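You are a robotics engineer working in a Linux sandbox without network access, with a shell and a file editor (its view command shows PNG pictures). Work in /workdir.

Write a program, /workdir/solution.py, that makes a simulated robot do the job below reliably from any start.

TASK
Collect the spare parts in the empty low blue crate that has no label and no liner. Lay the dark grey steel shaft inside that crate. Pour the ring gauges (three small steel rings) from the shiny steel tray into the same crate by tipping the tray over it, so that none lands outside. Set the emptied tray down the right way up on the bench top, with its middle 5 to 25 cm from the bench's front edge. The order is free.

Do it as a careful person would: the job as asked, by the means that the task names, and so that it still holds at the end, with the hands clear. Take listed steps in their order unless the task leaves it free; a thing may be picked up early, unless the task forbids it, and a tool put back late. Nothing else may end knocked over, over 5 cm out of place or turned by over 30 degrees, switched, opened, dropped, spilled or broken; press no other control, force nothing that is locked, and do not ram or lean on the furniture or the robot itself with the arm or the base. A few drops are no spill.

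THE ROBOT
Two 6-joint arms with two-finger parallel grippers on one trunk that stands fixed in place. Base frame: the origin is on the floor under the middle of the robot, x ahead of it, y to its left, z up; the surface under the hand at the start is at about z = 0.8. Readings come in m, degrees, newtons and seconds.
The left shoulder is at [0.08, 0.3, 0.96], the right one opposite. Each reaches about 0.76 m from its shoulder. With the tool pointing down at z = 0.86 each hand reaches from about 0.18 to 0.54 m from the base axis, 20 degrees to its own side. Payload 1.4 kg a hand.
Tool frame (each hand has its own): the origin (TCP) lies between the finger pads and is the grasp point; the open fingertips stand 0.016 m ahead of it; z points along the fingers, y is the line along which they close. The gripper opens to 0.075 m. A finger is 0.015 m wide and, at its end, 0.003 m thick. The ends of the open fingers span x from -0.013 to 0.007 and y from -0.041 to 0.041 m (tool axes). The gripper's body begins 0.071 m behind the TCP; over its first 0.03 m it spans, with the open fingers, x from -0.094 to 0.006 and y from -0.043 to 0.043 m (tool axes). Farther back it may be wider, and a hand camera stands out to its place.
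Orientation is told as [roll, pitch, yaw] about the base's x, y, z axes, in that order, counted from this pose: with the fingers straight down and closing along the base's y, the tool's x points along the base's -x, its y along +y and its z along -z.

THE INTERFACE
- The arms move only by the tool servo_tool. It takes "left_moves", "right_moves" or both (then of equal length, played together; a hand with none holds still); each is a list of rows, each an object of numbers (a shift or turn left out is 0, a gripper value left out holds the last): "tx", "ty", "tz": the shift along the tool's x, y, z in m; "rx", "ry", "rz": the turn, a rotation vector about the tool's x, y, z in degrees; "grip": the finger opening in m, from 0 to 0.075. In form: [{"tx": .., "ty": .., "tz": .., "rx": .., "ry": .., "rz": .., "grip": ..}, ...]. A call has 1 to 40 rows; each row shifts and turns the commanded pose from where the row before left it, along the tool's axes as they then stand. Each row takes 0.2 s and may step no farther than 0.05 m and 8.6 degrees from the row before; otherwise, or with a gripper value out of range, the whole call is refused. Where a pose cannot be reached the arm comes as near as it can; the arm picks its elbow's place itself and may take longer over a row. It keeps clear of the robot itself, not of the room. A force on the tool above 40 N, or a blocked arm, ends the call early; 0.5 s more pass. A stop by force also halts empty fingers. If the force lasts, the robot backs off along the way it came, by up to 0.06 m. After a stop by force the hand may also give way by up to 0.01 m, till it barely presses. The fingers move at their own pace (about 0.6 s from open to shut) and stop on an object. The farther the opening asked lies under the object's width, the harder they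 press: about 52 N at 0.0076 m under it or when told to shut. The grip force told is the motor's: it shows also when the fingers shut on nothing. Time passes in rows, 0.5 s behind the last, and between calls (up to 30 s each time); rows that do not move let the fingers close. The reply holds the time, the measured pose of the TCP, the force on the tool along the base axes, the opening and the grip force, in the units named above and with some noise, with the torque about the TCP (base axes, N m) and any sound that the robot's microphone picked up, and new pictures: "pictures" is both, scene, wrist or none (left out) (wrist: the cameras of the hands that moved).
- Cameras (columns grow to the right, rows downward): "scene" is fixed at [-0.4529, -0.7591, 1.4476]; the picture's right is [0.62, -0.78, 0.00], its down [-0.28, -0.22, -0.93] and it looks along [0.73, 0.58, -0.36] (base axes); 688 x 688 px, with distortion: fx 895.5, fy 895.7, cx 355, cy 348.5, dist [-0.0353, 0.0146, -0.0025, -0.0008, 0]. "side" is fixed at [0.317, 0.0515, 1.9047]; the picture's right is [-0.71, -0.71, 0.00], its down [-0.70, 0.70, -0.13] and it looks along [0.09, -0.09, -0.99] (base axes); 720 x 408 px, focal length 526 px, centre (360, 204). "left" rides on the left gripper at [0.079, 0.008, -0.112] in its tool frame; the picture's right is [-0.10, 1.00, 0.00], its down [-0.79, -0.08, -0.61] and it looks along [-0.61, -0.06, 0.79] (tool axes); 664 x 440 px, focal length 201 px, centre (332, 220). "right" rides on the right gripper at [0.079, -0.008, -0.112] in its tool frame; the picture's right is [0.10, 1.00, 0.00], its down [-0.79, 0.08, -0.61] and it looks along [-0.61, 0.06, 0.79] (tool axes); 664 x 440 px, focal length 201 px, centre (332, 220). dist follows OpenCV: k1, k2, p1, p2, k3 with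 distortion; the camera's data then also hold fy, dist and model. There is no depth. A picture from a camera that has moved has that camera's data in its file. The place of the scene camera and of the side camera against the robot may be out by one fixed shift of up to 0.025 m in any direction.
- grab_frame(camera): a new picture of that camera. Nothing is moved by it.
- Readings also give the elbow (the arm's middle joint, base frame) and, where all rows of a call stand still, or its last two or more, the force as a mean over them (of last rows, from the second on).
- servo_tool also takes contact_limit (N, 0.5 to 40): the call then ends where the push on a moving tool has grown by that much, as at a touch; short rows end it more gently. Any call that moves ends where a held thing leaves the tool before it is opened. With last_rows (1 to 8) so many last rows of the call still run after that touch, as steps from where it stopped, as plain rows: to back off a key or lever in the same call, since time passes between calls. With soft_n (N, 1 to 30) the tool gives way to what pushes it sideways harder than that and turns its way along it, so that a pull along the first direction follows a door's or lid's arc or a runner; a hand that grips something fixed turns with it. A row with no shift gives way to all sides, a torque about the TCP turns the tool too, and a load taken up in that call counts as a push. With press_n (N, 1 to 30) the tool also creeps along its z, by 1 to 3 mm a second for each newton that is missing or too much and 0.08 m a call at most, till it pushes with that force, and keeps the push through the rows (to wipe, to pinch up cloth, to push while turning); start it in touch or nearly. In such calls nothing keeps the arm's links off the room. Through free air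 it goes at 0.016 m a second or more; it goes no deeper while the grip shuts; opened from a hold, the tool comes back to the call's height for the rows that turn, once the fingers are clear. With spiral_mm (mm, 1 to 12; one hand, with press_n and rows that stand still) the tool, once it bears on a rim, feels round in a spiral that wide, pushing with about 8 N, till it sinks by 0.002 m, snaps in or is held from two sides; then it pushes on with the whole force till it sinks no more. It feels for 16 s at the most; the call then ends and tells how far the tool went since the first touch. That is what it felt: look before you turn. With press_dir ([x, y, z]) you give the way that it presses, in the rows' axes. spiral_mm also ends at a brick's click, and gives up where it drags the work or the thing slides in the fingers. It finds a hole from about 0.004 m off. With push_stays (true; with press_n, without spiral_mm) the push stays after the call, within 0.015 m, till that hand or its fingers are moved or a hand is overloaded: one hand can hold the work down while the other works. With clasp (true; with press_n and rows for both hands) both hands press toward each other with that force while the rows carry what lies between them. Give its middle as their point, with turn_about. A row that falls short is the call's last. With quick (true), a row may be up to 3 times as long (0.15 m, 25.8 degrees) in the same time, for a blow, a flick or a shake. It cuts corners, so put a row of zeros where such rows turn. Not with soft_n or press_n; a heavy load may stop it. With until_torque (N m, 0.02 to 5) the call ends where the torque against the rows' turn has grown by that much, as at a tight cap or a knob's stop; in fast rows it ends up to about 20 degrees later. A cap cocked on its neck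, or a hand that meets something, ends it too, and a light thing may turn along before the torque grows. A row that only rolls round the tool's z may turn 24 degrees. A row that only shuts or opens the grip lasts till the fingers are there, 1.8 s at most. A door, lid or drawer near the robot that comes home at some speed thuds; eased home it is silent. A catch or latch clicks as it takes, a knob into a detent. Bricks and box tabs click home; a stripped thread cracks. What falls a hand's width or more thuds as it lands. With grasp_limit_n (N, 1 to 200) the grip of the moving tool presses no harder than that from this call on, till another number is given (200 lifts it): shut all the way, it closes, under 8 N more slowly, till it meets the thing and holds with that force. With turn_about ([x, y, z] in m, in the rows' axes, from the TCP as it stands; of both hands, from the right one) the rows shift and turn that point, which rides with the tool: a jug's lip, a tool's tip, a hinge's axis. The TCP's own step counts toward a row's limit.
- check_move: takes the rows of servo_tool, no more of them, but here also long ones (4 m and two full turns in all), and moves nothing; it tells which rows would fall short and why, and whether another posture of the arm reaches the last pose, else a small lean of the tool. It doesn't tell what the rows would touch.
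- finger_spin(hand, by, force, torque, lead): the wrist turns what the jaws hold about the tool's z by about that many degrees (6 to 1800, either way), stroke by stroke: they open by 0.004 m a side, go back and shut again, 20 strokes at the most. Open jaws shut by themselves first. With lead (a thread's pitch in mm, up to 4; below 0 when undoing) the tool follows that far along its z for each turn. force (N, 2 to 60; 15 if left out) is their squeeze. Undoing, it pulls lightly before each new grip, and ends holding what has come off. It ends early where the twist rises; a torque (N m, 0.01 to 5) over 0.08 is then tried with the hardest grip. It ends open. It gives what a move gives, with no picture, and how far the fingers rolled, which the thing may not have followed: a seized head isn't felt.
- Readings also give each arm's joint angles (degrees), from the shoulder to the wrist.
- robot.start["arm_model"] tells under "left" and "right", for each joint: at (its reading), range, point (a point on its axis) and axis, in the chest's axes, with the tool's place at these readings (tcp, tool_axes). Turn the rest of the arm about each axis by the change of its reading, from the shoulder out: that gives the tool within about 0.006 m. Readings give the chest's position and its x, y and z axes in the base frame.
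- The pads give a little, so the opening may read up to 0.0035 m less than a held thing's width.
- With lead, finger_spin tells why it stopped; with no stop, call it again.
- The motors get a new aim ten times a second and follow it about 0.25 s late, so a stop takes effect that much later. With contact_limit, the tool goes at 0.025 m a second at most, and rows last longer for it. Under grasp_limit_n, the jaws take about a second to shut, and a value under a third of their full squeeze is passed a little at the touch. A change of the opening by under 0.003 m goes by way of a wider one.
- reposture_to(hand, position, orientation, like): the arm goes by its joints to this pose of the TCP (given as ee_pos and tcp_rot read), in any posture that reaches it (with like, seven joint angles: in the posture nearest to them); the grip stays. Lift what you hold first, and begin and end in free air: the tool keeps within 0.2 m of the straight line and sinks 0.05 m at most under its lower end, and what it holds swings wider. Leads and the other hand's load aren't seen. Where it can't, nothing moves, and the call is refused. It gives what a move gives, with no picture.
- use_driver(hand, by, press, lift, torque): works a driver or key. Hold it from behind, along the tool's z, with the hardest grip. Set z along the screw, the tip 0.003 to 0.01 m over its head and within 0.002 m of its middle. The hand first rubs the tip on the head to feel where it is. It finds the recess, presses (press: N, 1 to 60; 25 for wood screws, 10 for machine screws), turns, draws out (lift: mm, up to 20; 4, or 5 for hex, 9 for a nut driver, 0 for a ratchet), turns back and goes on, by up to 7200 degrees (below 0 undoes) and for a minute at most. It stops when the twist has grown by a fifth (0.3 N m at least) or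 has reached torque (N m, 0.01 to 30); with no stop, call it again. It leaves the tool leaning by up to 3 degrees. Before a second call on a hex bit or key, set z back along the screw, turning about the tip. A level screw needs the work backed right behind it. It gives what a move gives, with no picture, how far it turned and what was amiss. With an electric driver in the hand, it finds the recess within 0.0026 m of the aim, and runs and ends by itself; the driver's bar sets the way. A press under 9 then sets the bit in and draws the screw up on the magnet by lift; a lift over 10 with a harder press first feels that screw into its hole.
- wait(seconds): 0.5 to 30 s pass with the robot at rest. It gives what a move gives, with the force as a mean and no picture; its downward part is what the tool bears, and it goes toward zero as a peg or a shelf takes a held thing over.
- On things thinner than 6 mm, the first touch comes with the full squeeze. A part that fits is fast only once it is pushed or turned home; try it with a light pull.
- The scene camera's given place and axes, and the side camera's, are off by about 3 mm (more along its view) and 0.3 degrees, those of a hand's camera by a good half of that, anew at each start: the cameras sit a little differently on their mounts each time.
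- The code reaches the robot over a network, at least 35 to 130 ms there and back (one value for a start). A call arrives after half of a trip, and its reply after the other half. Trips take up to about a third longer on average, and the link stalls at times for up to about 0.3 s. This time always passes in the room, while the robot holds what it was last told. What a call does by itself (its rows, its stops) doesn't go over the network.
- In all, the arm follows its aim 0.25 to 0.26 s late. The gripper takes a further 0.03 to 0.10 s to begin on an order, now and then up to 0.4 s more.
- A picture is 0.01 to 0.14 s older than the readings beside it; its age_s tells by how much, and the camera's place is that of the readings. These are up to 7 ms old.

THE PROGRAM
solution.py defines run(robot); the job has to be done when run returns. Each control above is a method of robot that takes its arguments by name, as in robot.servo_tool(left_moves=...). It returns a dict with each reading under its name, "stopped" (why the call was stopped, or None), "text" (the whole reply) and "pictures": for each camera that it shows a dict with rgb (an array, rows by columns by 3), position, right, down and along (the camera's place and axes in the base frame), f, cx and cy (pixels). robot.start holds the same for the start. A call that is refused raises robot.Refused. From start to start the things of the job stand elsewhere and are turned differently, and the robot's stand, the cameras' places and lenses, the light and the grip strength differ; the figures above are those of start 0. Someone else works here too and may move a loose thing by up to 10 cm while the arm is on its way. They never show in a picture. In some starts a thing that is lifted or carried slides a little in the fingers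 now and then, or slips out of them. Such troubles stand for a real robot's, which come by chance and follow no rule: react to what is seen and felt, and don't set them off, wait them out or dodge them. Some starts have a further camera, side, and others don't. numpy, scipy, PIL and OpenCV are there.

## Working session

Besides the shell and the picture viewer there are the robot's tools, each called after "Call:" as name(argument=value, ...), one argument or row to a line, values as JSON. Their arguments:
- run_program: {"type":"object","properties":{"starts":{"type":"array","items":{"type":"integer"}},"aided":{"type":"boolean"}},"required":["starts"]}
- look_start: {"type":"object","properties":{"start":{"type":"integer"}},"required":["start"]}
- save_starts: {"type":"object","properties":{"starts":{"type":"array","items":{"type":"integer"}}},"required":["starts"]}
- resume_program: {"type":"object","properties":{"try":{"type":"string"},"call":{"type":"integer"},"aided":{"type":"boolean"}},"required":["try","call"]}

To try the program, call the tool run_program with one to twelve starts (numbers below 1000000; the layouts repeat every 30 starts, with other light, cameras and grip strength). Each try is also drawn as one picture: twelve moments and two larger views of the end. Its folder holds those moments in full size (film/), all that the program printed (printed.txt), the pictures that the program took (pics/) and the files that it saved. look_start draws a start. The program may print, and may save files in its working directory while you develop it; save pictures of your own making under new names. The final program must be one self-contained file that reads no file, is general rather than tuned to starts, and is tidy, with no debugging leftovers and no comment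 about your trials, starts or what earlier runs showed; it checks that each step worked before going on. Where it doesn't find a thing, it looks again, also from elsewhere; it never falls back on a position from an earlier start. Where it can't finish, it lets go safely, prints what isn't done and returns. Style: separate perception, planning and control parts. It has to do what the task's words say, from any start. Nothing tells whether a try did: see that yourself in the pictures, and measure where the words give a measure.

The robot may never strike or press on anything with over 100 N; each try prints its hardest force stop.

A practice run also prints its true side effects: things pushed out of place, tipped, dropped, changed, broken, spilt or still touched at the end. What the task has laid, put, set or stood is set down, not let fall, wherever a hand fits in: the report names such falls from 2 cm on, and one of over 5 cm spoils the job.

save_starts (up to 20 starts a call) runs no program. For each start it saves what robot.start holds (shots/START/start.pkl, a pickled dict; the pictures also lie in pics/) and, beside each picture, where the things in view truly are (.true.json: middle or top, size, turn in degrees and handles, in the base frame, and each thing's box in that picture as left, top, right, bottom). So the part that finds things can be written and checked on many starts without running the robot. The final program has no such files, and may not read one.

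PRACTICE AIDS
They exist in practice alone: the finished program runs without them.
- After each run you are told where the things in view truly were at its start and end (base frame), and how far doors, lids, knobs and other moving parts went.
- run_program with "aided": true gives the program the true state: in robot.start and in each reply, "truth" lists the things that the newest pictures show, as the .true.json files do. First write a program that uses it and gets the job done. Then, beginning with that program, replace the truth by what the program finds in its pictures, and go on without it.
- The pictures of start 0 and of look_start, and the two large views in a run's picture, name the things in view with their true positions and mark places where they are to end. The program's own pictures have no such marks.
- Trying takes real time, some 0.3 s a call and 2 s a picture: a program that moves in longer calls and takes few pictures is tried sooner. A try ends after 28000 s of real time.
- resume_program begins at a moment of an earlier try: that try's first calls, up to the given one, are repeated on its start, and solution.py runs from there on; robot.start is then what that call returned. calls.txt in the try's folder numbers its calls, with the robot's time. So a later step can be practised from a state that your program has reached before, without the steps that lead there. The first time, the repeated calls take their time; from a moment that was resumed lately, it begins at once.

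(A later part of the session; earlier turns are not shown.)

Call:
run_program(
  starts=[32,33,36,39,44,48],
  aided=true,
)

```text
start 32: the program ran to its end; ended at 10 s after 5 calls; force stops 0; side effects: none; picture: runs/006_start32/film.png
truly, at the start (base frame, m): dark steel shaft middle [0.469, 0.395, 0.805], turned -76.0 degrees; empty low crate top [0.525, 0.0, 0.814], turned 0.0 degrees; steel wash tray middle [0.52, -0.32, 0.822], turned 0.0 degrees; empty low crate middle [0.525, 0.0, 0.837], turned 0.0 degrees; 12 mm GO ring gauge middle [0.428, -0.32, 0.809], turned -90.0 degrees; 6 mm GO ring gauge middle [0.52, -0.32, 0.809], turned -90.0 degrees; 5 mm GO ring gauge middle [0.474, -0.32, 0.809], turned -90.0 degrees; front of the inspection bench top [0.515, -0.55, 0.8], turned -90.0 degrees; 8 mm GO ring gauge middle [0.685, -0.285, 0.805], turned -103.0 degrees; left bench drawer middle [0.543, 0.18, 0.652], slid to 0.0 (shut 0.0, open 0.34); 10 mm GO ring gauge middle [0.685, -0.205, 0.805], turned -78.0 degrees; steel shaft middle [0.715, 0.3, 0.819], turned -90.0 degrees; steel shaft middle [0.725, 0.302, 0.819], turned -90.0 degrees; steel shaft middle [0.736, 0.3, 0.819], turned -90.0 degrees; steel shaft middle [0.746, 0.298, 0.819], turned -90.0 degrees; steel shaft middle [0.756, 0.301, 0.819], turned -90.0 degrees
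truly, at the end (base frame, m): dark steel shaft middle [0.469, 0.395, 0.805], turned -76.0 degrees; empty low crate top [0.525, 0.0, 0.814], turned 0.0 degrees; steel wash tray middle [0.52, -0.32, 0.822], turned 0.0 degrees; empty low crate middle [0.525, 0.0, 0.837], turned 0.0 degrees; 12 mm GO ring gauge middle [0.428, -0.32, 0.809], turned -90.0 degrees; 6 mm GO ring gauge middle [0.52, -0.32, 0.809], turned -90.0 degrees; 5 mm GO ring gauge middle [0.474, -0.32, 0.809], turned -90.0 degrees; front of the inspection bench top [0.515, -0.55, 0.8], turned -90.0 degrees; left bench drawer middle [0.543, 0.18, 0.652], slid to 0.0 (shut 0.0, open 0.34); steel shaft middle [0.715, 0.3, 0.819], turned -90.0 degrees; steel shaft middle [0.725, 0.302, 0.819], turned -90.0 degrees; steel shaft middle [0.736, 0.3, 0.819], turned -90.0 degrees; 10 mm GO ring gauge middle [0.685, -0.205, 0.805], turned -78.0 degrees; steel shaft middle [0.746, 0.298, 0.819], turned -90.0 degrees; steel shaft middle [0.756, 0.301, 0.819], turned -90.0 degrees; steel shaft middle [0.766, 0.301, 0.819], turned -90.0 degrees
truly, parts that move: left bench drawer slides from 0 (shut) to 340 (open) mm: 0 at the start, 0 to 0 on the way, 0 at the end; dial plunger slides from 0 (shut) to 8 (open) mm: -0 at the start, -0 to -0 on the way, -0 at the end; dial arm turns from 0 (shut) to 100 (open) degrees: -0 at the start, -0 to -0 on the way, -0 at the end; dial needle turns from 0 (shut) to 576 (open) degrees: -0.1 at the start, -0.1 to -0.1 on the way, -0.1 at the end
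           t=1.2 left p [0.3858 0.2994 0.9508] err mm [-1.2 -0.6 -4.5] deg [ 0.3  0.7 -0.4] F [-0.7, 0.5, -1.6] T [0.03, -0.03, -0.06] op 0.0749 0.0 q [0, 22, 0, 84, 74, 90, 0] 
           t=1.2 right p [ 0.3858 -0.2998  0.9492] err mm [-1.5 -0.2 -5.1] deg [0.2 0.7 0.3] F [-1.5, -0.3, -2.9] T [0.02, -0.04, 0.03] op 0.075 0.0 q [0, 22, 0, 85, 74, 90, 0] 
A          t=2.5 left p [0.3583 0.2989 0.9956] err mm [-1.7 -1.1 -4.4] deg [ 0.2  0.8 -0.1] F [0.0, -0.8, -1.6] T [0.02, -0.01, 0.02] op 0.0018 0.0 q [0, 16, 0, 82, 82, 90, 0] 
A          t=2.5 right p [ 0.3603 -0.3003  0.9961] err mm [ 0.3 -0.3 -3.9] deg [0.1 0.8 0.1] F [2.2, -0.5, -0.4] T [-0.03, -0.05, 0.01] op 0.0025 0.1 q [0, 17, 0, 82, 82, 90, 0] 
B          t=4.3 left p [0.3478 0.1208 0.9916] err mm [-2.2  0.8  1.6] deg [-0.5 -0.1 -0.2] F [-3.5, 3.5, -3.5] T [-0.03, -0.04, -0.05] op 0.0018 0.1 q [30, 25, 0, 72, 83, 90, 10] 
B          t=4.3 right p [ 0.3483 -0.1201  0.9912] err mm [-1.7 -0.1  1.2] deg [ 0.4 -0.2  0.4] F [-6.2, -4.2, -2.6] T [0.02, -0.01, 0.02] op 0.0025 0.1 q [30, 25, 0, 72, 83, 90, 10] 
C          t=6.6 left p [0.4173 0.2996 0.9315] err mm [-2.7 -0.4  1.5] deg [0.2 0.1 0.3] F [-5.3, 0.6, -1.9] T [0.04, 0.02, 0.02] op 0.0401 0.2 q [0, 30, 0, 78, 72, 90, 0] 
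C          t=6.6 right p [ 0.4201 -0.3591  0.9214] err mm [0.1 0.9 1.4] deg [ 0.1 -0.5 -0.2] F [-4.7, 1.3, -0.3] T [0.08, 0.03, -0.1] op 0.0396 0.1 q [-8, 39, 0, 67, 81, 91, -8] 
D          t=10.3 left p [0.4005 0.3008 0.9275] err mm [ 0.5  0.8 -2.5] deg [0.  0.4 0.5] F [3.2, 0.3, -0.4] T [0.0, 0.02, 0.06] op 0.0401 0.1 q [7, 18, 0, 95, 67, 90, -73] 
D          t=10.3 right p [ 0.4203 -0.1011  1.0238] err mm [ 0.3 -1.1  3.8] deg [ 0.4 -0.1  0. ] F [0.7, -1.0, 2.6] T [0.0, 0.06, 0.05] op 0.0396 0.0 q [28, -2, 0, 158, -76, 88, 1]

start 33: the program ran to its end; ended at 10 s after 5 calls; force stops 0; side effects: none; picture: runs/006_start33/film.png
truly, at the start (base frame, m): dark steel shaft middle [0.431, 0.399, 0.805], turned -138.0 degrees; empty low crate top [0.475, 0.05, 0.814], turned 0.0 degrees; steel wash tray middle [0.47, -0.27, 0.822], turned 0.0 degrees; empty low crate middle [0.475, 0.05, 0.837], turned 0.0 degrees; 12 mm GO ring gauge middle [0.378, -0.27, 0.809], turned -90.0 degrees; 6 mm GO ring gauge middle [0.47, -0.27, 0.809], turned -90.0 degrees; 5 mm GO ring gauge middle [0.424, -0.27, 0.809], turned -90.0 degrees; front of the inspection bench top [0.465, -0.5, 0.8], turned -90.0 degrees; 8 mm GO ring gauge middle [0.635, -0.235, 0.805], turned -103.0 degrees; left bench drawer middle [0.493, 0.23, 0.652], slid to 0.0 (shut 0.0, open 0.34); 10 mm GO ring gauge middle [0.635, -0.155, 0.805], turned -78.0 degrees; steel shaft middle [0.675, 0.352, 0.819], turned -90.0 degrees; steel shaft middle [0.686, 0.35, 0.819], turned -90.0 degrees; steel shaft middle [0.696, 0.348, 0.819], turned -90.0 degrees; steel shaft middle [0.706, 0.351, 0.819], turned -90.0 degrees; dial arm middle [0.688, -0.434, 0.925], turned to -0.0 degrees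 (shut 0.0, open 100.0)
truly, at the end (base frame, m): dark steel shaft middle [0.431, 0.399, 0.805], turned -138.0 degrees; empty low crate top [0.475, 0.05, 0.814], turned 0.0 degrees; steel wash tray middle [0.47, -0.27, 0.822], turned 0.0 degrees; empty low crate middle [0.475, 0.05, 0.837], turned 0.0 degrees; 12 mm GO ring gauge middle [0.378, -0.27, 0.809], turned -90.0 degrees; 6 mm GO ring gauge middle [0.47, -0.27, 0.809], turned -90.0 degrees; 5 mm GO ring gauge middle [0.424, -0.27, 0.809], turned -90.0 degrees; steel shaft middle [0.675, 0.352, 0.819], turned -90.0 degrees; steel shaft middle [0.686, 0.35, 0.819], turned -90.0 degrees; 10 mm GO ring gauge middle [0.635, -0.155, 0.805], turned -78.0 degrees; steel shaft middle [0.696, 0.348, 0.819], turned -90.0 degrees; steel shaft middle [0.706, 0.351, 0.819], turned -90.0 degrees; 8 mm GO ring gauge middle [0.635, -0.235, 0.805], turned -103.0 degrees; steel shaft middle [0.716, 0.351, 0.819], turned -90.0 degrees; steel shaft middle [0.726, 0.351, 0.819], turned -90.0 degrees; steel shaft middle [0.737, 0.349, 0.819], turned -90.0 degrees
truly, parts that move: left bench drawer slides from 0 (shut) to 340 (open) mm: 0 at the start, 0 to 0 on the way, 0 at the end; dial arm turns from 0 (shut) to 100 (open) degrees: -0 at the start, -0 to -0 on the way, -0 at the end; dial plunger slides from 0 (shut) to 8 (open) mm: -0 at the start, -0 to -0 on the way, -0 at the end
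           t=1.2 left p [0.3838 0.2996 0.9532] err mm [-3.6 -0.2 -1.5] deg [ 0.4  0.6 -0.2] F [-0.6, 0.5, -1.9] T [0.01, 0.0, -0.01] op 0.0749 0.0 q [0, 22, 0, 85, 74, 90, 0] 
           t=1.2 right p [ 0.3861 -0.3026  0.9474] err mm [-1.5 -0.1 -6.8] deg [-0.2  0.6 -0.1] F [-0.1, -0.2, -1.5] T [-0.03, 0.0, -0.01] op 0.075 0.0 q [0, 22, 0, 85, 73, 90, 0] 
A          t=2.4 left p [0.3582 0.2986 0.9961] err mm [-1.8 -1.4 -3.9] deg [ 0.   0.8 -0.3] F [0.3, -0.3, -2.0] T [0.03, -0.03, -0.02] op 0.0027 0.1 q [0, 16, 0, 82, 82, 90, 0] 
A          t=2.4 right p [ 0.359  -0.3005  0.9931] err mm [-1.  -0.5 -6.9] deg [-0.1  0.6  0. ] F [-0.6, -0.2, -2.1] T [0.0, -0.03, 0.02] op 0.0017 0.1 q [0, 16, 0, 83, 81, 90, 0] 
B          t=4.2 left p [0.3468 0.1227 0.9933] err mm [-3.2  2.7  3.3] deg [-0.4 -0.3 -0.2] F [-7.6, 5.1, -3.5] T [-0.02, 0.0, -0.07] op 0.0027 0.0 q [30, 24, 0, 72, 83, 90, 10] 
B          t=4.2 right p [ 0.3492 -0.1208  0.9923] err mm [-0.8 -0.8  2.3] deg [ 0.5 -0.4  0.1] F [-4.3, -2.8, -2.6] T [0.02, -0.01, 0.04] op 0.0017 0.0 q [30, 25, 0, 71, 83, 90, 10] 
C          t=6.4 left p [0.4178 0.3008 0.9346] err mm [-2.2  0.8  4.6] deg [0.1 0.1 0.3] F [-4.7, 0.3, -2.0] T [0.01, 0.0, 0.04] op 0.0398 0.1 q [0, 30, 0, 77, 73, 90, 0] 
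C          t=6.4 right p [ 0.4185 -0.3611  0.9213] err mm [-1.5 -1.1  1.3] deg [-0.  -0.4 -0.1] F [-5.6, 0.1, -0.3] T [0.02, -0.05, -0.04] op 0.0396 0.1 q [-8, 39, 0, 67, 81, 91, -8] 
D          t=10.0 left p [0.4007 0.3003 0.9278] err mm [ 0.7  0.3 -2.2] deg [0.  0.5 0.5] F [4.5, 0.3, 1.4] T [-0.03, -0.03, -0.01] op 0.0398 0.0 q [7, 19, 0, 95, 67, 90, -72] 
D          t=10.0 right p [ 0.4209 -0.0999  1.0239] err mm [0.9 0.1 3.9] deg [ 0.2  0.  -0.1] F [0.1, -0.7, 2.1] T [0.01, 0.08, 0.03] op 0.0396 0.0 q [28, -1, 0, 157, -76, 88, 0]

start 36: the program ran to its end; ended at 12 s after 5 calls; force stops 0; side effects: none; picture: runs/006_start36/film.png
truly, at the start (base frame, m): dark steel shaft middle [0.536, 0.425, 0.805], turned 82.0 degrees; empty low crate top [0.475, 0.05, 0.814], turned 0.0 degrees; steel wash tray middle [0.47, -0.27, 0.822], turned 0.0 degrees; empty low crate middle [0.475, 0.05, 0.837], turned 0.0 degrees; 12 mm GO ring gauge middle [0.378, -0.27, 0.809], turned -90.0 degrees; 6 mm GO ring gauge middle [0.47, -0.27, 0.809], turned -90.0 degrees; 5 mm GO ring gauge middle [0.424, -0.27, 0.809], turned -90.0 degrees; front of the inspection bench top [0.465, -0.5, 0.8], turned -90.0 degrees; 8 mm GO ring gauge middle [0.635, -0.235, 0.805], turned -103.0 degrees; 10 mm GO ring gauge middle [0.635, -0.155, 0.805], turned -78.0 degrees; dial arm middle [0.688, -0.434, 0.925], turned to -0.0 degrees (shut 0.0, open 100.0); lid of the gauge case middle [0.779, -0.2, 0.824], turned to -0.0 degrees (shut 0.0, open 105.0); wooden gauge case middle [0.78, -0.2, 0.81], turned -90.0 degrees; steel shaft middle [0.655, 0.352, 0.819], turned -90.0 degrees; steel shaft middle [0.665, 0.35, 0.819], turned -90.0 degrees; steel shaft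 middle [0.675, 0.352, 0.819], turned -90.0 degrees
truly, at the end (base frame, m): dark steel shaft middle [0.536, 0.425, 0.805], turned 82.0 degrees; empty low crate top [0.475, 0.05, 0.814], turned 0.0 degrees; steel wash tray middle [0.47, -0.27, 0.822], turned 0.0 degrees; empty low crate middle [0.475, 0.05, 0.837], turned 0.0 degrees; 12 mm GO ring gauge middle [0.378, -0.27, 0.809], turned -90.0 degrees; 6 mm GO ring gauge middle [0.47, -0.27, 0.809], turned -90.0 degrees; 5 mm GO ring gauge middle [0.424, -0.27, 0.809], turned -90.0 degrees; front of the inspection bench top [0.465, -0.5, 0.8], turned -90.0 degrees; steel shaft middle [0.655, 0.352, 0.819], turned -90.0 degrees; steel shaft middle [0.665, 0.35, 0.819], turned -90.0 degrees; steel shaft middle [0.675, 0.352, 0.819], turned -90.0 degrees; steel shaft middle [0.686, 0.35, 0.819], turned -90.0 degrees; 10 mm GO ring gauge middle [0.635, -0.155, 0.805], turned -78.0 degrees; steel shaft middle [0.696, 0.348, 0.819], turned -90.0 degrees; steel shaft middle [0.706, 0.351, 0.819], turned -90.0 degrees; 8 mm GO ring gauge middle [0.635, -0.235, 0.805], turned -103.0 degrees
truly, parts that move: dial arm turns from 0 (shut) to 100 (open) degrees: -0 at the start, -0 to -0 on the way, -0 at the end; lid of the gauge case turns from 0 (shut) to 105 (open) degrees: -0 at the start, -0 to -0 on the way, -0 at the end; left bench drawer slides from 0 (shut) to 340 (open) mm: 0 at the start, 0 to 0 on the way, 0 at the end; dial needle turns from 0 (shut) to 576 (open) degrees: -0.1 at the start, -0.1 to -0.1 on the way, -0.1 at the end
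           t=1.3 left p [0.2856 0.5632 0.9615] err mm [ 0.3 -1.6 -2.5] deg [-0.2  0.6  0.1] F [1.4, 1.5, -1.1] T [0.04, 0.01, 0.05] op 0.0747 0.0 q [-44, 24, 0, 80, 77, 90, -44] 
           t=1.3 right p [ 0.3846 -0.3026  0.9478] err mm [-2.2 -0.2 -6.3] deg [-0.2  0.8  0. ] F [-2.3, 0.0, -1.9] T [-0.01, -0.03, -0.01] op 0.075 0.1 q [0, 22, 0, 85, 73, 90, 0] 
A          t=3.5 left p [0.3584 0.3001 0.999 ] err mm [-1.6  0.1 -1. ] deg [-0.4  0.  -0.3] F [-4.1, 0.2, -2.4] T [-0.04, -0.04, -0.04] op 0.0028 0.0 q [0, 16, 0, 82, 82, 90, 0] 
A          t=3.5 right p [ 0.3589 -0.3017  0.9952] err mm [-1.1 -1.7 -4.8] deg [-0.1  1.  -0.1] F [0.3, -0.5, -2.2] T [0.0, -0.06, 0.0] op 0.0018 0.1 q [0, 17, 0, 82, 82, 90, 0] 
B          t=5.5 left p [0.35   0.121  0.9913] err mm [0.  1.  1.3] deg [-0.3 -0.1 -0.4] F [-8.2, 4.1, -4.3] T [-0.06, -0.07, -0.1] op 0.0028 0.1 q [30, 25, 0, 71, 84, 90, 10] 
B          t=5.5 right p [ 0.3481 -0.1203  0.9928] err mm [-1.9 -0.3  2.8] deg [ 0.5 -0.1  0.3] F [-3.6, -2.8, -1.6] T [0.03, 0.0, 0.04] op 0.0018 0.0 q [30, 25, 0, 71, 84, 90, 10] 
C          t=7.8 left p [0.4182 0.3025 0.9316] err mm [-1.8  2.5  1.6] deg [0.2 0.1 0.3] F [-2.3, -0.8, -1.3] T [0.0, 0.03, 0.08] op 0.0398 0.1 q [0, 30, 0, 78, 72, 90, 0] 
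C          t=7.8 right p [ 0.4209 -0.3562  0.9222] err mm [0.9 3.8 2.2] deg [ 0.2 -0.4 -0.2] F [-4.5, 1.4, -1.2] T [-0.01, -0.07, -0.04] op 0.0397 0.0 q [-8, 40, 0, 66, 82, 91, -7] 
D          t=11.5 left p [0.4001 0.3013 0.9293] err mm [ 0.1  1.3 -0.7] deg [0.  0.4 0.8] F [-0.1, -0.2, -1.2] T [0.02, -0.03, 0.07] op 0.0398 0.0 q [7, 18, 0, 94, 67, 90, -72] 
D          t=11.5 right p [ 0.421  -0.0998  1.023 ] err mm [1.  0.2 3. ] deg [ 0.3  0.1 -0.1] F [1.1, -0.7, 1.8] T [-0.01, 0.05, 0.02] op 0.0397 0.1 q [28, -1, 0, 157, -76, 88, 1]

start 39: the program ran to its end; ended at 11 s after 5 calls; force stops 0; side effects: none; picture: runs/006_start39/film.png
truly, at the start (base frame, m): dark steel shaft middle [0.371, 0.24, 0.805], turned 178.0 degrees; empty low crate top [0.425, -0.05, 0.814], turned 0.0 degrees; steel wash tray middle [0.42, -0.37, 0.822], turned 0.0 degrees; empty low crate middle [0.425, -0.05, 0.837], turned 0.0 degrees; 12 mm GO ring gauge middle [0.328, -0.37, 0.809], turned -90.0 degrees; 6 mm GO ring gauge middle [0.42, -0.37, 0.809], turned -90.0 degrees; 5 mm GO ring gauge middle [0.374, -0.37, 0.809], turned -90.0 degrees; front of the inspection bench top [0.415, -0.6, 0.8], turned -90.0 degrees; 8 mm GO ring gauge middle [0.585, -0.335, 0.805], turned -103.0 degrees; 10 mm GO ring gauge middle [0.585, -0.255, 0.805], turned -78.0 degrees; steel shaft middle [0.646, 0.248, 0.819], turned -90.0 degrees; steel shaft middle [0.656, 0.251, 0.819], turned -90.0 degrees; steel shaft middle [0.666, 0.251, 0.819], turned -90.0 degrees; steel shaft middle [0.676, 0.251, 0.819], turned -90.0 degrees; left bench drawer middle [0.443, 0.13, 0.652], slid to 0.0 (shut 0.0, open 0.34); steel shaft middle [0.687, 0.249, 0.819], turned -90.0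 degrees
truly, at the end (base frame, m): dark steel shaft middle [0.371, 0.24, 0.805], turned 178.0 degrees; empty low crate top [0.425, -0.05, 0.814], turned 0.0 degrees; steel wash tray middle [0.42, -0.37, 0.822], turned 0.0 degrees; empty low crate middle [0.425, -0.05, 0.837], turned 0.0 degrees; 12 mm GO ring gauge middle [0.328, -0.37, 0.809], turned -90.0 degrees; 6 mm GO ring gauge middle [0.42, -0.37, 0.809], turned -90.0 degrees; 5 mm GO ring gauge middle [0.374, -0.37, 0.809], turned -90.0 degrees; steel shaft middle [0.646, 0.248, 0.819], turned -90.0 degrees; steel shaft middle [0.656, 0.251, 0.819], turned -90.0 degrees; steel shaft middle [0.666, 0.251, 0.819], turned -90.0 degrees; steel shaft middle [0.676, 0.251, 0.819], turned -90.0 degrees; steel shaft middle [0.687, 0.249, 0.819], turned -90.0 degrees; 10 mm GO ring gauge middle [0.585, -0.255, 0.805], turned -78.0 degrees; left bench drawer middle [0.443, 0.13, 0.652], slid to 0.0 (shut 0.0, open 0.34); steel shaft middle [0.697, -0.075, 0.805], turned 180.0 degrees; 8 mm GO ring gauge middle [0.585, -0.335, 0.805], turned -103.0 degrees
truly, parts that move: left bench drawer slides from 0 (shut) to 340 (open) mm: 0 at the start, 0 to 0 on the way, 0 at the end; dial needle turns from 0 (shut) to 576 (open) degrees: -0.1 at the start, -0.1 to -0.1 on the way, -0.1 at the end; dial arm turns from 0 (shut) to 100 (open) degrees: -0 at the start, -0 to -0 on the way, -0 at the end; dial plunger slides from 0 (shut) to 8 (open) mm: -0 at the start, -0 to -0 on the way, -0 at the end
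           t=1.2 left p [0.3875 0.3027 0.9511] err mm [-0.5  0.1 -5.5] deg [ 0.2  0.4 -0. ] F [-1.1, -0.3, -2.0] T [0.03, -0.03, 0.03] op 0.0749 0.0 q [0, 23, 0, 84, 74, 90, 0] 
           t=1.2 right p [ 0.3862 -0.303   0.9508] err mm [-1.4 -0.7 -5.2] deg [-0.1  0.6 -0.1] F [0.0, 0.9, -1.5] T [-0.02, -0.03, 0.01] op 0.075 0.1 q [0, 22, 0, 84, 74, 90, 0] 
A          t=2.9 left p [0.3608 0.301  0.9952] err mm [ 0.8  1.  -4.8] deg [ 0.2  0.7 -0.1] F [0.1, 1.0, -1.1] T [0.04, -0.03, -0.05] op 0.0015 0.1 q [0, 17, 0, 82, 82, 90, 0] 
A          t=2.9 right p [ 0.3599 -0.3004  0.9946] err mm [-0.1 -0.4 -5.4] deg [-0.1  0.8  0.1] F [1.6, -0.3, -1.7] T [-0.01, -0.05, 0.05] op 0.002 0.0 q [0, 17, 0, 82, 82, 90, 0] 
B          t=4.7 left p [0.3495 0.1228 0.9921] err mm [-0.5  2.8  2.1] deg [-0.2 -0.3 -0.3] F [-4.3, 2.2, -2.2] T [-0.01, 0.0, -0.03] op 0.0015 0.1 q [30, 25, 0, 72, 83, 90, 10] 
B          t=4.7 right p [ 0.3494 -0.1216  0.9925] err mm [-0.6 -1.6  2.5] deg [ 0.4 -0.2 -0.1] F [4.1, 2.9, 2.6] T [-0.02, 0.05, -0.06] op 0.002 0.1 q [30, 25, 0, 71, 84, 90, 10] 
C          t=6.9 left p [0.4158 0.2991 0.9318] err mm [-4.2 -0.9  1.8] deg [ 0.3 -0.  -0.1] F [-5.7, 0.3, -1.5] T [0.06, -0.01, 0.03] op 0.0397 0.1 q [0, 29, 0, 79, 72, 90, 0] 
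C          t=6.9 right p [ 0.42   -0.3578  0.9211] err mm [-0.   2.2  1.1] deg [-0.  -0.5 -0.2] F [-5.3, 1.8, -1.6] T [0.0, -0.03, 0.0] op 0.0397 0.0 q [-8, 39, 0, 67, 81, 91, -8] 
D          t=10.5 left p [0.3998 0.3008 0.9282] err mm [-0.2  0.8 -1.8] deg [0.1 0.3 0.3] F [4.2, -0.5, 1.0] T [0.03, 0.04, 0.05] op 0.0397 0.1 q [7, 18, 0, 95, 67, 90, -73] 
D          t=10.5 right p [ 0.4206 -0.1     1.0214] err mm [0.6 0.  1.4] deg [0.3 0.1 0. ] F [-2.1, -2.3, 4.4] T [-0.05, 0.15, -0.04] op 0.0397 0.0 q [28, -1, 0, 158, -77, 88, 1]

start 44: the program ran to its end; ended at 11 s after 5 calls; force stops 0; side effects: none; picture: runs/006_start44/film.png
truly, at the start (base frame, m): dark steel shaft middle [0.418, 0.187, 0.805], turned -4.0 degrees; empty low crate top [0.475, -0.05, 0.814], turned 0.0 degrees; steel wash tray middle [0.47, -0.37, 0.822], turned 0.0 degrees; empty low crate middle [0.475, -0.05, 0.837], turned 0.0 degrees; 12 mm GO ring gauge middle [0.378, -0.37, 0.809], turned -90.0 degrees; 6 mm GO ring gauge middle [0.47, -0.37, 0.809], turned -90.0 degrees; 5 mm GO ring gauge middle [0.424, -0.37, 0.809], turned -90.0 degrees; front of the inspection bench top [0.465, -0.6, 0.8], turned -90.0 degrees; 8 mm GO ring gauge middle [0.635, -0.335, 0.805], turned -103.0 degrees; 10 mm GO ring gauge middle [0.635, -0.255, 0.805], turned -78.0 degrees; left bench drawer middle [0.493, 0.13, 0.652], slid to 0.0 (shut 0.0, open 0.34); steel shaft middle [0.696, 0.248, 0.819], turned -90.0 degrees; steel shaft middle [0.706, 0.251, 0.819], turned -90.0 degrees; steel shaft middle [0.716, 0.251, 0.819], turned -90.0 degrees; steel shaft middle [0.726, 0.251, 0.819], turned -90.0 degrees; steel shaft middle [0.737, 0.249, 0.819], turned -90.0 degrees
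truly, at the end (base frame, m): dark steel shaft middle [0.418, 0.187, 0.805], turned -4.0 degrees; empty low crate top [0.475, -0.05, 0.814], turned 0.0 degrees; steel wash tray middle [0.47, -0.37, 0.822], turned 0.0 degrees; empty low crate middle [0.475, -0.05, 0.837], turned 0.0 degrees; 12 mm GO ring gauge middle [0.378, -0.37, 0.809], turned -90.0 degrees; 6 mm GO ring gauge middle [0.47, -0.37, 0.809], turned -90.0 degrees; 5 mm GO ring gauge middle [0.424, -0.37, 0.809], turned -90.0 degrees; front of the inspection bench top [0.465, -0.6, 0.8], turned -90.0 degrees; steel shaft middle [0.696, 0.248, 0.819], turned -90.0 degrees; steel shaft middle [0.706, 0.251, 0.819], turned -90.0 degrees; steel shaft middle [0.716, 0.251, 0.819], turned -90.0 degrees; left bench drawer middle [0.493, 0.13, 0.652], slid to 0.0 (shut 0.0, open 0.34); 10 mm GO ring gauge middle [0.635, -0.255, 0.805], turned -78.0 degrees; steel shaft middle [0.726, 0.251, 0.819], turned -90.0 degrees; steel shaft middle [0.737, 0.249, 0.819], turned -90.0 degrees; 8 mm GO ring gauge middle [0.635, -0.335, 0.805], turned -103.0 degrees
truly, parts that move: left bench drawer slides from 0 (shut) to 340 (open) mm: 0 at the start, 0 to 0 on the way, 0 at the end; dial needle turns from 0 (shut) to 576 (open) degrees: -0.1 at the start, -0.1 to -0.1 on the way, -0.1 at the end; dial plunger slides from 0 (shut) to 8 (open) mm: -0 at the start, -0 to -0 on the way, -0 at the end; dial arm turns from 0 (shut) to 100 (open) degrees: -0 at the start, -0 to -0 on the way, -0 at the end
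           t=1.2 left p [0.387  0.3017 0.9517] err mm [-1.1  1.2 -5.7] deg [-0.3  0.9  0.2] F [2.5, 0.5, -1.2] T [-0.01, 0.01, 0.02] op 0.075 0.0 q [0, 23, 0, 84, 74, 90, 0] 
           t=1.2 right p [ 0.3874 -0.2972  0.9494] err mm [-0.9  0.4 -6.2] deg [0.1 0.6 0.3] F [-0.1, -0.7, -1.4] T [0.01, -0.04, 0.02] op 0.0751 0.0 q [0, 23, 0, 84, 74, 90, 0] 
A          t=2.9 left p [0.3587 0.3011 0.9957] err mm [-1.3  1.1 -4.3] deg [-0.2  1.   0.1] F [-0.3, 1.0, -1.7] T [-0.06, -0.02, 0.0] op 0.0015 0.0 q [0, 17, 0, 82, 82, 90, 0] 
A          t=2.9 right p [ 0.3616 -0.2987  0.9969] err mm [ 1.6  1.3 -3.1] deg [ 0.2  0.8 -0.1] F [0.5, -0.1, -1.8] T [-0.02, 0.0, 0.0] op 0.0012 0.1 q [0, 17, 0, 81, 83, 90, 0] 
B          t=4.8 left p [0.3484 0.1206 0.9939] err mm [-1.6  0.6  3.9] deg [-0.4  0.  -0.1] F [-4.6, 2.5, -2.6] T [-0.07, -0.01, -0.03] op 0.0015 0.1 q [30, 25, 0, 71, 84, 90, 10] 
B          t=4.8 right p [ 0.3526 -0.1189  0.9891] err mm [ 2.6  1.1 -0.9] deg [ 0.4 -0.3 -0.1] F [-4.6, -2.7, -2.2] T [0.06, -0.03, 0.03] op 0.0012 0.0 q [30, 26, 0, 71, 83, 90, 10] 
C          t=7.0 left p [0.4182 0.3003 0.9315] err mm [-1.8  0.3  1.5] deg [0.1 0.  0.2] F [0.0, -0.9, 0.4] T [0.0, 0.02, 0.01] op 0.0402 0.1 q [0, 30, 0, 78, 72, 90, 0] 
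C          t=7.0 right p [ 0.4221 -0.3599  0.9194] err mm [ 2.1  0.1 -0.6] deg [ 0.1 -0.5 -0.2] F [-5.7, 1.0, -1.5] T [-0.01, -0.01, -0.03] op 0.0404 0.0 q [-8, 40, 0, 66, 81, 91, -8] 
D          t=10.6 left p [0.3991 0.3009 0.926 ] err mm [-0.9  0.9 -4. ] deg [0.2 0.6 0.5] F [3.4, 0.0, -0.1] T [0.02, 0.02, 0.02] op 0.0402 0.1 q [7, 19, 0, 95, 67, 90, -72] 
D          t=10.6 right p [ 0.4229 -0.0984  1.0231] err mm [2.9 1.6 3.1] deg [ 0.2 -0.1  0. ] F [-1.0, -0.9, 3.1] T [-0.04, 0.08, 0.01] op 0.0404 0.0 q [28, -1, 0, 157, -76, 88, 0]

start 48: the program ran to its end; ended at 10 s after 5 calls; force stops 0; side effects: none; picture: runs/006_start48/film.png
truly, at the start (base frame, m): dark steel shaft middle [0.425, 0.393, 0.805], turned -24.0 degrees; empty low crate top [0.425, 0.05, 0.814], turned 0.0 degrees; steel wash tray middle [0.42, -0.27, 0.822], turned 0.0 degrees; empty low crate middle [0.425, 0.05, 0.837], turned 0.0 degrees; 12 mm GO ring gauge middle [0.328, -0.27, 0.809], turned -90.0 degrees; 6 mm GO ring gauge middle [0.42, -0.27, 0.809], turned -90.0 degrees; 5 mm GO ring gauge middle [0.374, -0.27, 0.809], turned -90.0 degrees; front of the inspection bench top [0.415, -0.5, 0.8], turned -90.0 degrees; 8 mm GO ring gauge middle [0.585, -0.235, 0.805], turned -103.0 degrees; steel shaft middle [0.615, 0.35, 0.819], turned -90.0 degrees; steel shaft middle [0.625, 0.352, 0.819], turned -90.0 degrees; 10 mm GO ring gauge middle [0.585, -0.155, 0.805], turned -78.0 degrees; steel shaft middle [0.636, 0.35, 0.819], turned -90.0 degrees; dial needle middle [0.614, -0.43, 0.931], turned to -0.1 degrees (shut 0.0, open 576.0); steel shaft middle [0.646, 0.348, 0.819], turned -90.0 degrees; steel shaft middle [0.656, 0.351, 0.819], turned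 -90.0 degrees
truly, at the end (base frame, m): dark steel shaft middle [0.425, 0.393, 0.805], turned -24.0 degrees; empty low crate top [0.425, 0.05, 0.814], turned 0.0 degrees; steel wash tray middle [0.42, -0.27, 0.822], turned 0.0 degrees; empty low crate middle [0.425, 0.05, 0.837], turned 0.0 degrees; 12 mm GO ring gauge middle [0.328, -0.27, 0.809], turned -90.0 degrees; 6 mm GO ring gauge middle [0.42, -0.27, 0.809], turned -90.0 degrees; 5 mm GO ring gauge middle [0.374, -0.27, 0.809], turned -90.0 degrees; steel shaft middle [0.615, 0.35, 0.819], turned -90.0 degrees; steel shaft middle [0.625, 0.352, 0.819], turned -90.0 degrees; 10 mm GO ring gauge middle [0.585, -0.155, 0.805], turned -78.0 degrees; steel shaft middle [0.636, 0.35, 0.819], turned -90.0 degrees; steel shaft middle [0.646, 0.348, 0.819], turned -90.0 degrees; steel shaft middle [0.656, 0.351, 0.819], turned -90.0 degrees; 8 mm GO ring gauge middle [0.585, -0.235, 0.805], turned -103.0 degrees; steel shaft middle [0.666, 0.351, 0.819], turned -90.0 degrees; steel shaft middle [0.676, 0.351, 0.819], turned -90.0 degrees
truly, parts that move: dial needle turns from 0 (shut) to 576 (open) degrees: -0.1 at the start, -0.1 to -0.1 on the way, -0.1 at the end; dial arm turns from 0 (shut) to 100 (open) degrees: -0 at the start, -0 to -0 on the way, -0 at the end; dial plunger slides from 0 (shut) to 8 (open) mm: -0 at the start, -0 to -0 on the way, -0 at the end; left bench drawer slides from 0 (shut) to 340 (open) mm: 0 at the start, 0 to 0 on the way, 0 at the end
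           t=1.3 left p [0.3894 0.3001 0.9501] err mm [ 0.1  0.7 -5.7] deg [ 0.2  0.6 -0.3] F [-0.4, -0.1, -2.3] T [0.04, -0.02, -0.02] op 0.0751 0.1 q [0, 23, 0, 84, 74, 90, 0] 
           t=1.3 right p [ 0.3908 -0.2976  0.9499] err mm [ 1.3  1.  -4.9] deg [ 0.2  0.7 -0.1] F [-1.5, -0.2, -1.5] T [0.03, -0.04, 0.02] op 0.0749 0.0 q [0, 24, 0, 83, 74, 90, 0] 
A          t=2.5 left p [0.3593 0.2996 0.9962] err mm [-0.7 -0.4 -3.8] deg [ 0.2  0.9 -0.2] F [0.6, -1.0, -1.4] T [0.01, -0.04, -0.06] op 0.0025 0.1 q [0, 17, 0, 82, 82, 90, 0] 
A          t=2.5 right p [ 0.3601 -0.2985  0.9955] err mm [ 0.1  1.5 -4.5] deg [ 0.2  0.9 -0.2] F [1.9, -0.1, -2.0] T [0.01, -0.04, 0.02] op 0.0031 0.1 q [0, 17, 0, 82, 82, 90, 0] 
B          t=4.4 left p [0.351  0.1228 0.991 ] err mm [1.  2.8 1. ] deg [-0.5 -0.4 -0. ] F [-2.7, 0.8, -2.0] T [-0.07, -0.06, -0.02] op 0.0025 0.0 q [30, 25, 0, 71, 83, 90, 10] 
B          t=4.4 right p [ 0.3521 -0.1182  0.9922] err mm [2.1 1.8 2.2] deg [ 0.3 -0.3  0.1] F [-4.6, -2.9, -2.8] T [0.08, -0.02, 0.05] op 0.0031 0.0 q [30, 26, 0, 70, 84, 90, 10] 
C          t=6.6 left p [0.4199 0.3008 0.9297] err mm [-0.1  0.8 -0.3] deg [0.2 0.  0.2] F [-4.5, 0.6, -0.5] T [0.01, 0.02, 0.01] op 0.0396 0.1 q [0, 30, 0, 78, 72, 90, 0] 
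C          t=6.6 right p [ 0.4181 -0.3576  0.9214] err mm [-1.9  2.4  1.4] deg [ 0.4 -0.6 -0.2] F [-6.4, 1.3, -0.4] T [0.05, 0.0, -0.04] op 0.0399 0.1 q [-8, 39, 0, 68, 81, 91, -8] 
D          t=10.2 left p [0.4006 0.3008 0.9274] err mm [ 0.6  0.8 -2.6] deg [0.1 0.7 0.6] F [4.8, 0.1, 1.2] T [0.02, 0.04, 0.03] op 0.0396 0.1 q [7, 19, 0, 95, 67, 90, -72] 
D          t=10.2 right p [ 0.4212 -0.0988  1.0241] err mm [1.2 1.2 4.1] deg [ 0.3 -0.2  0. ] F [-3.1, -0.4, 3.8] T [-0.1, 0.11, -0.05] op 0.0399 0.2 q [28, -1, 0, 157, -76, 89, 0]
```

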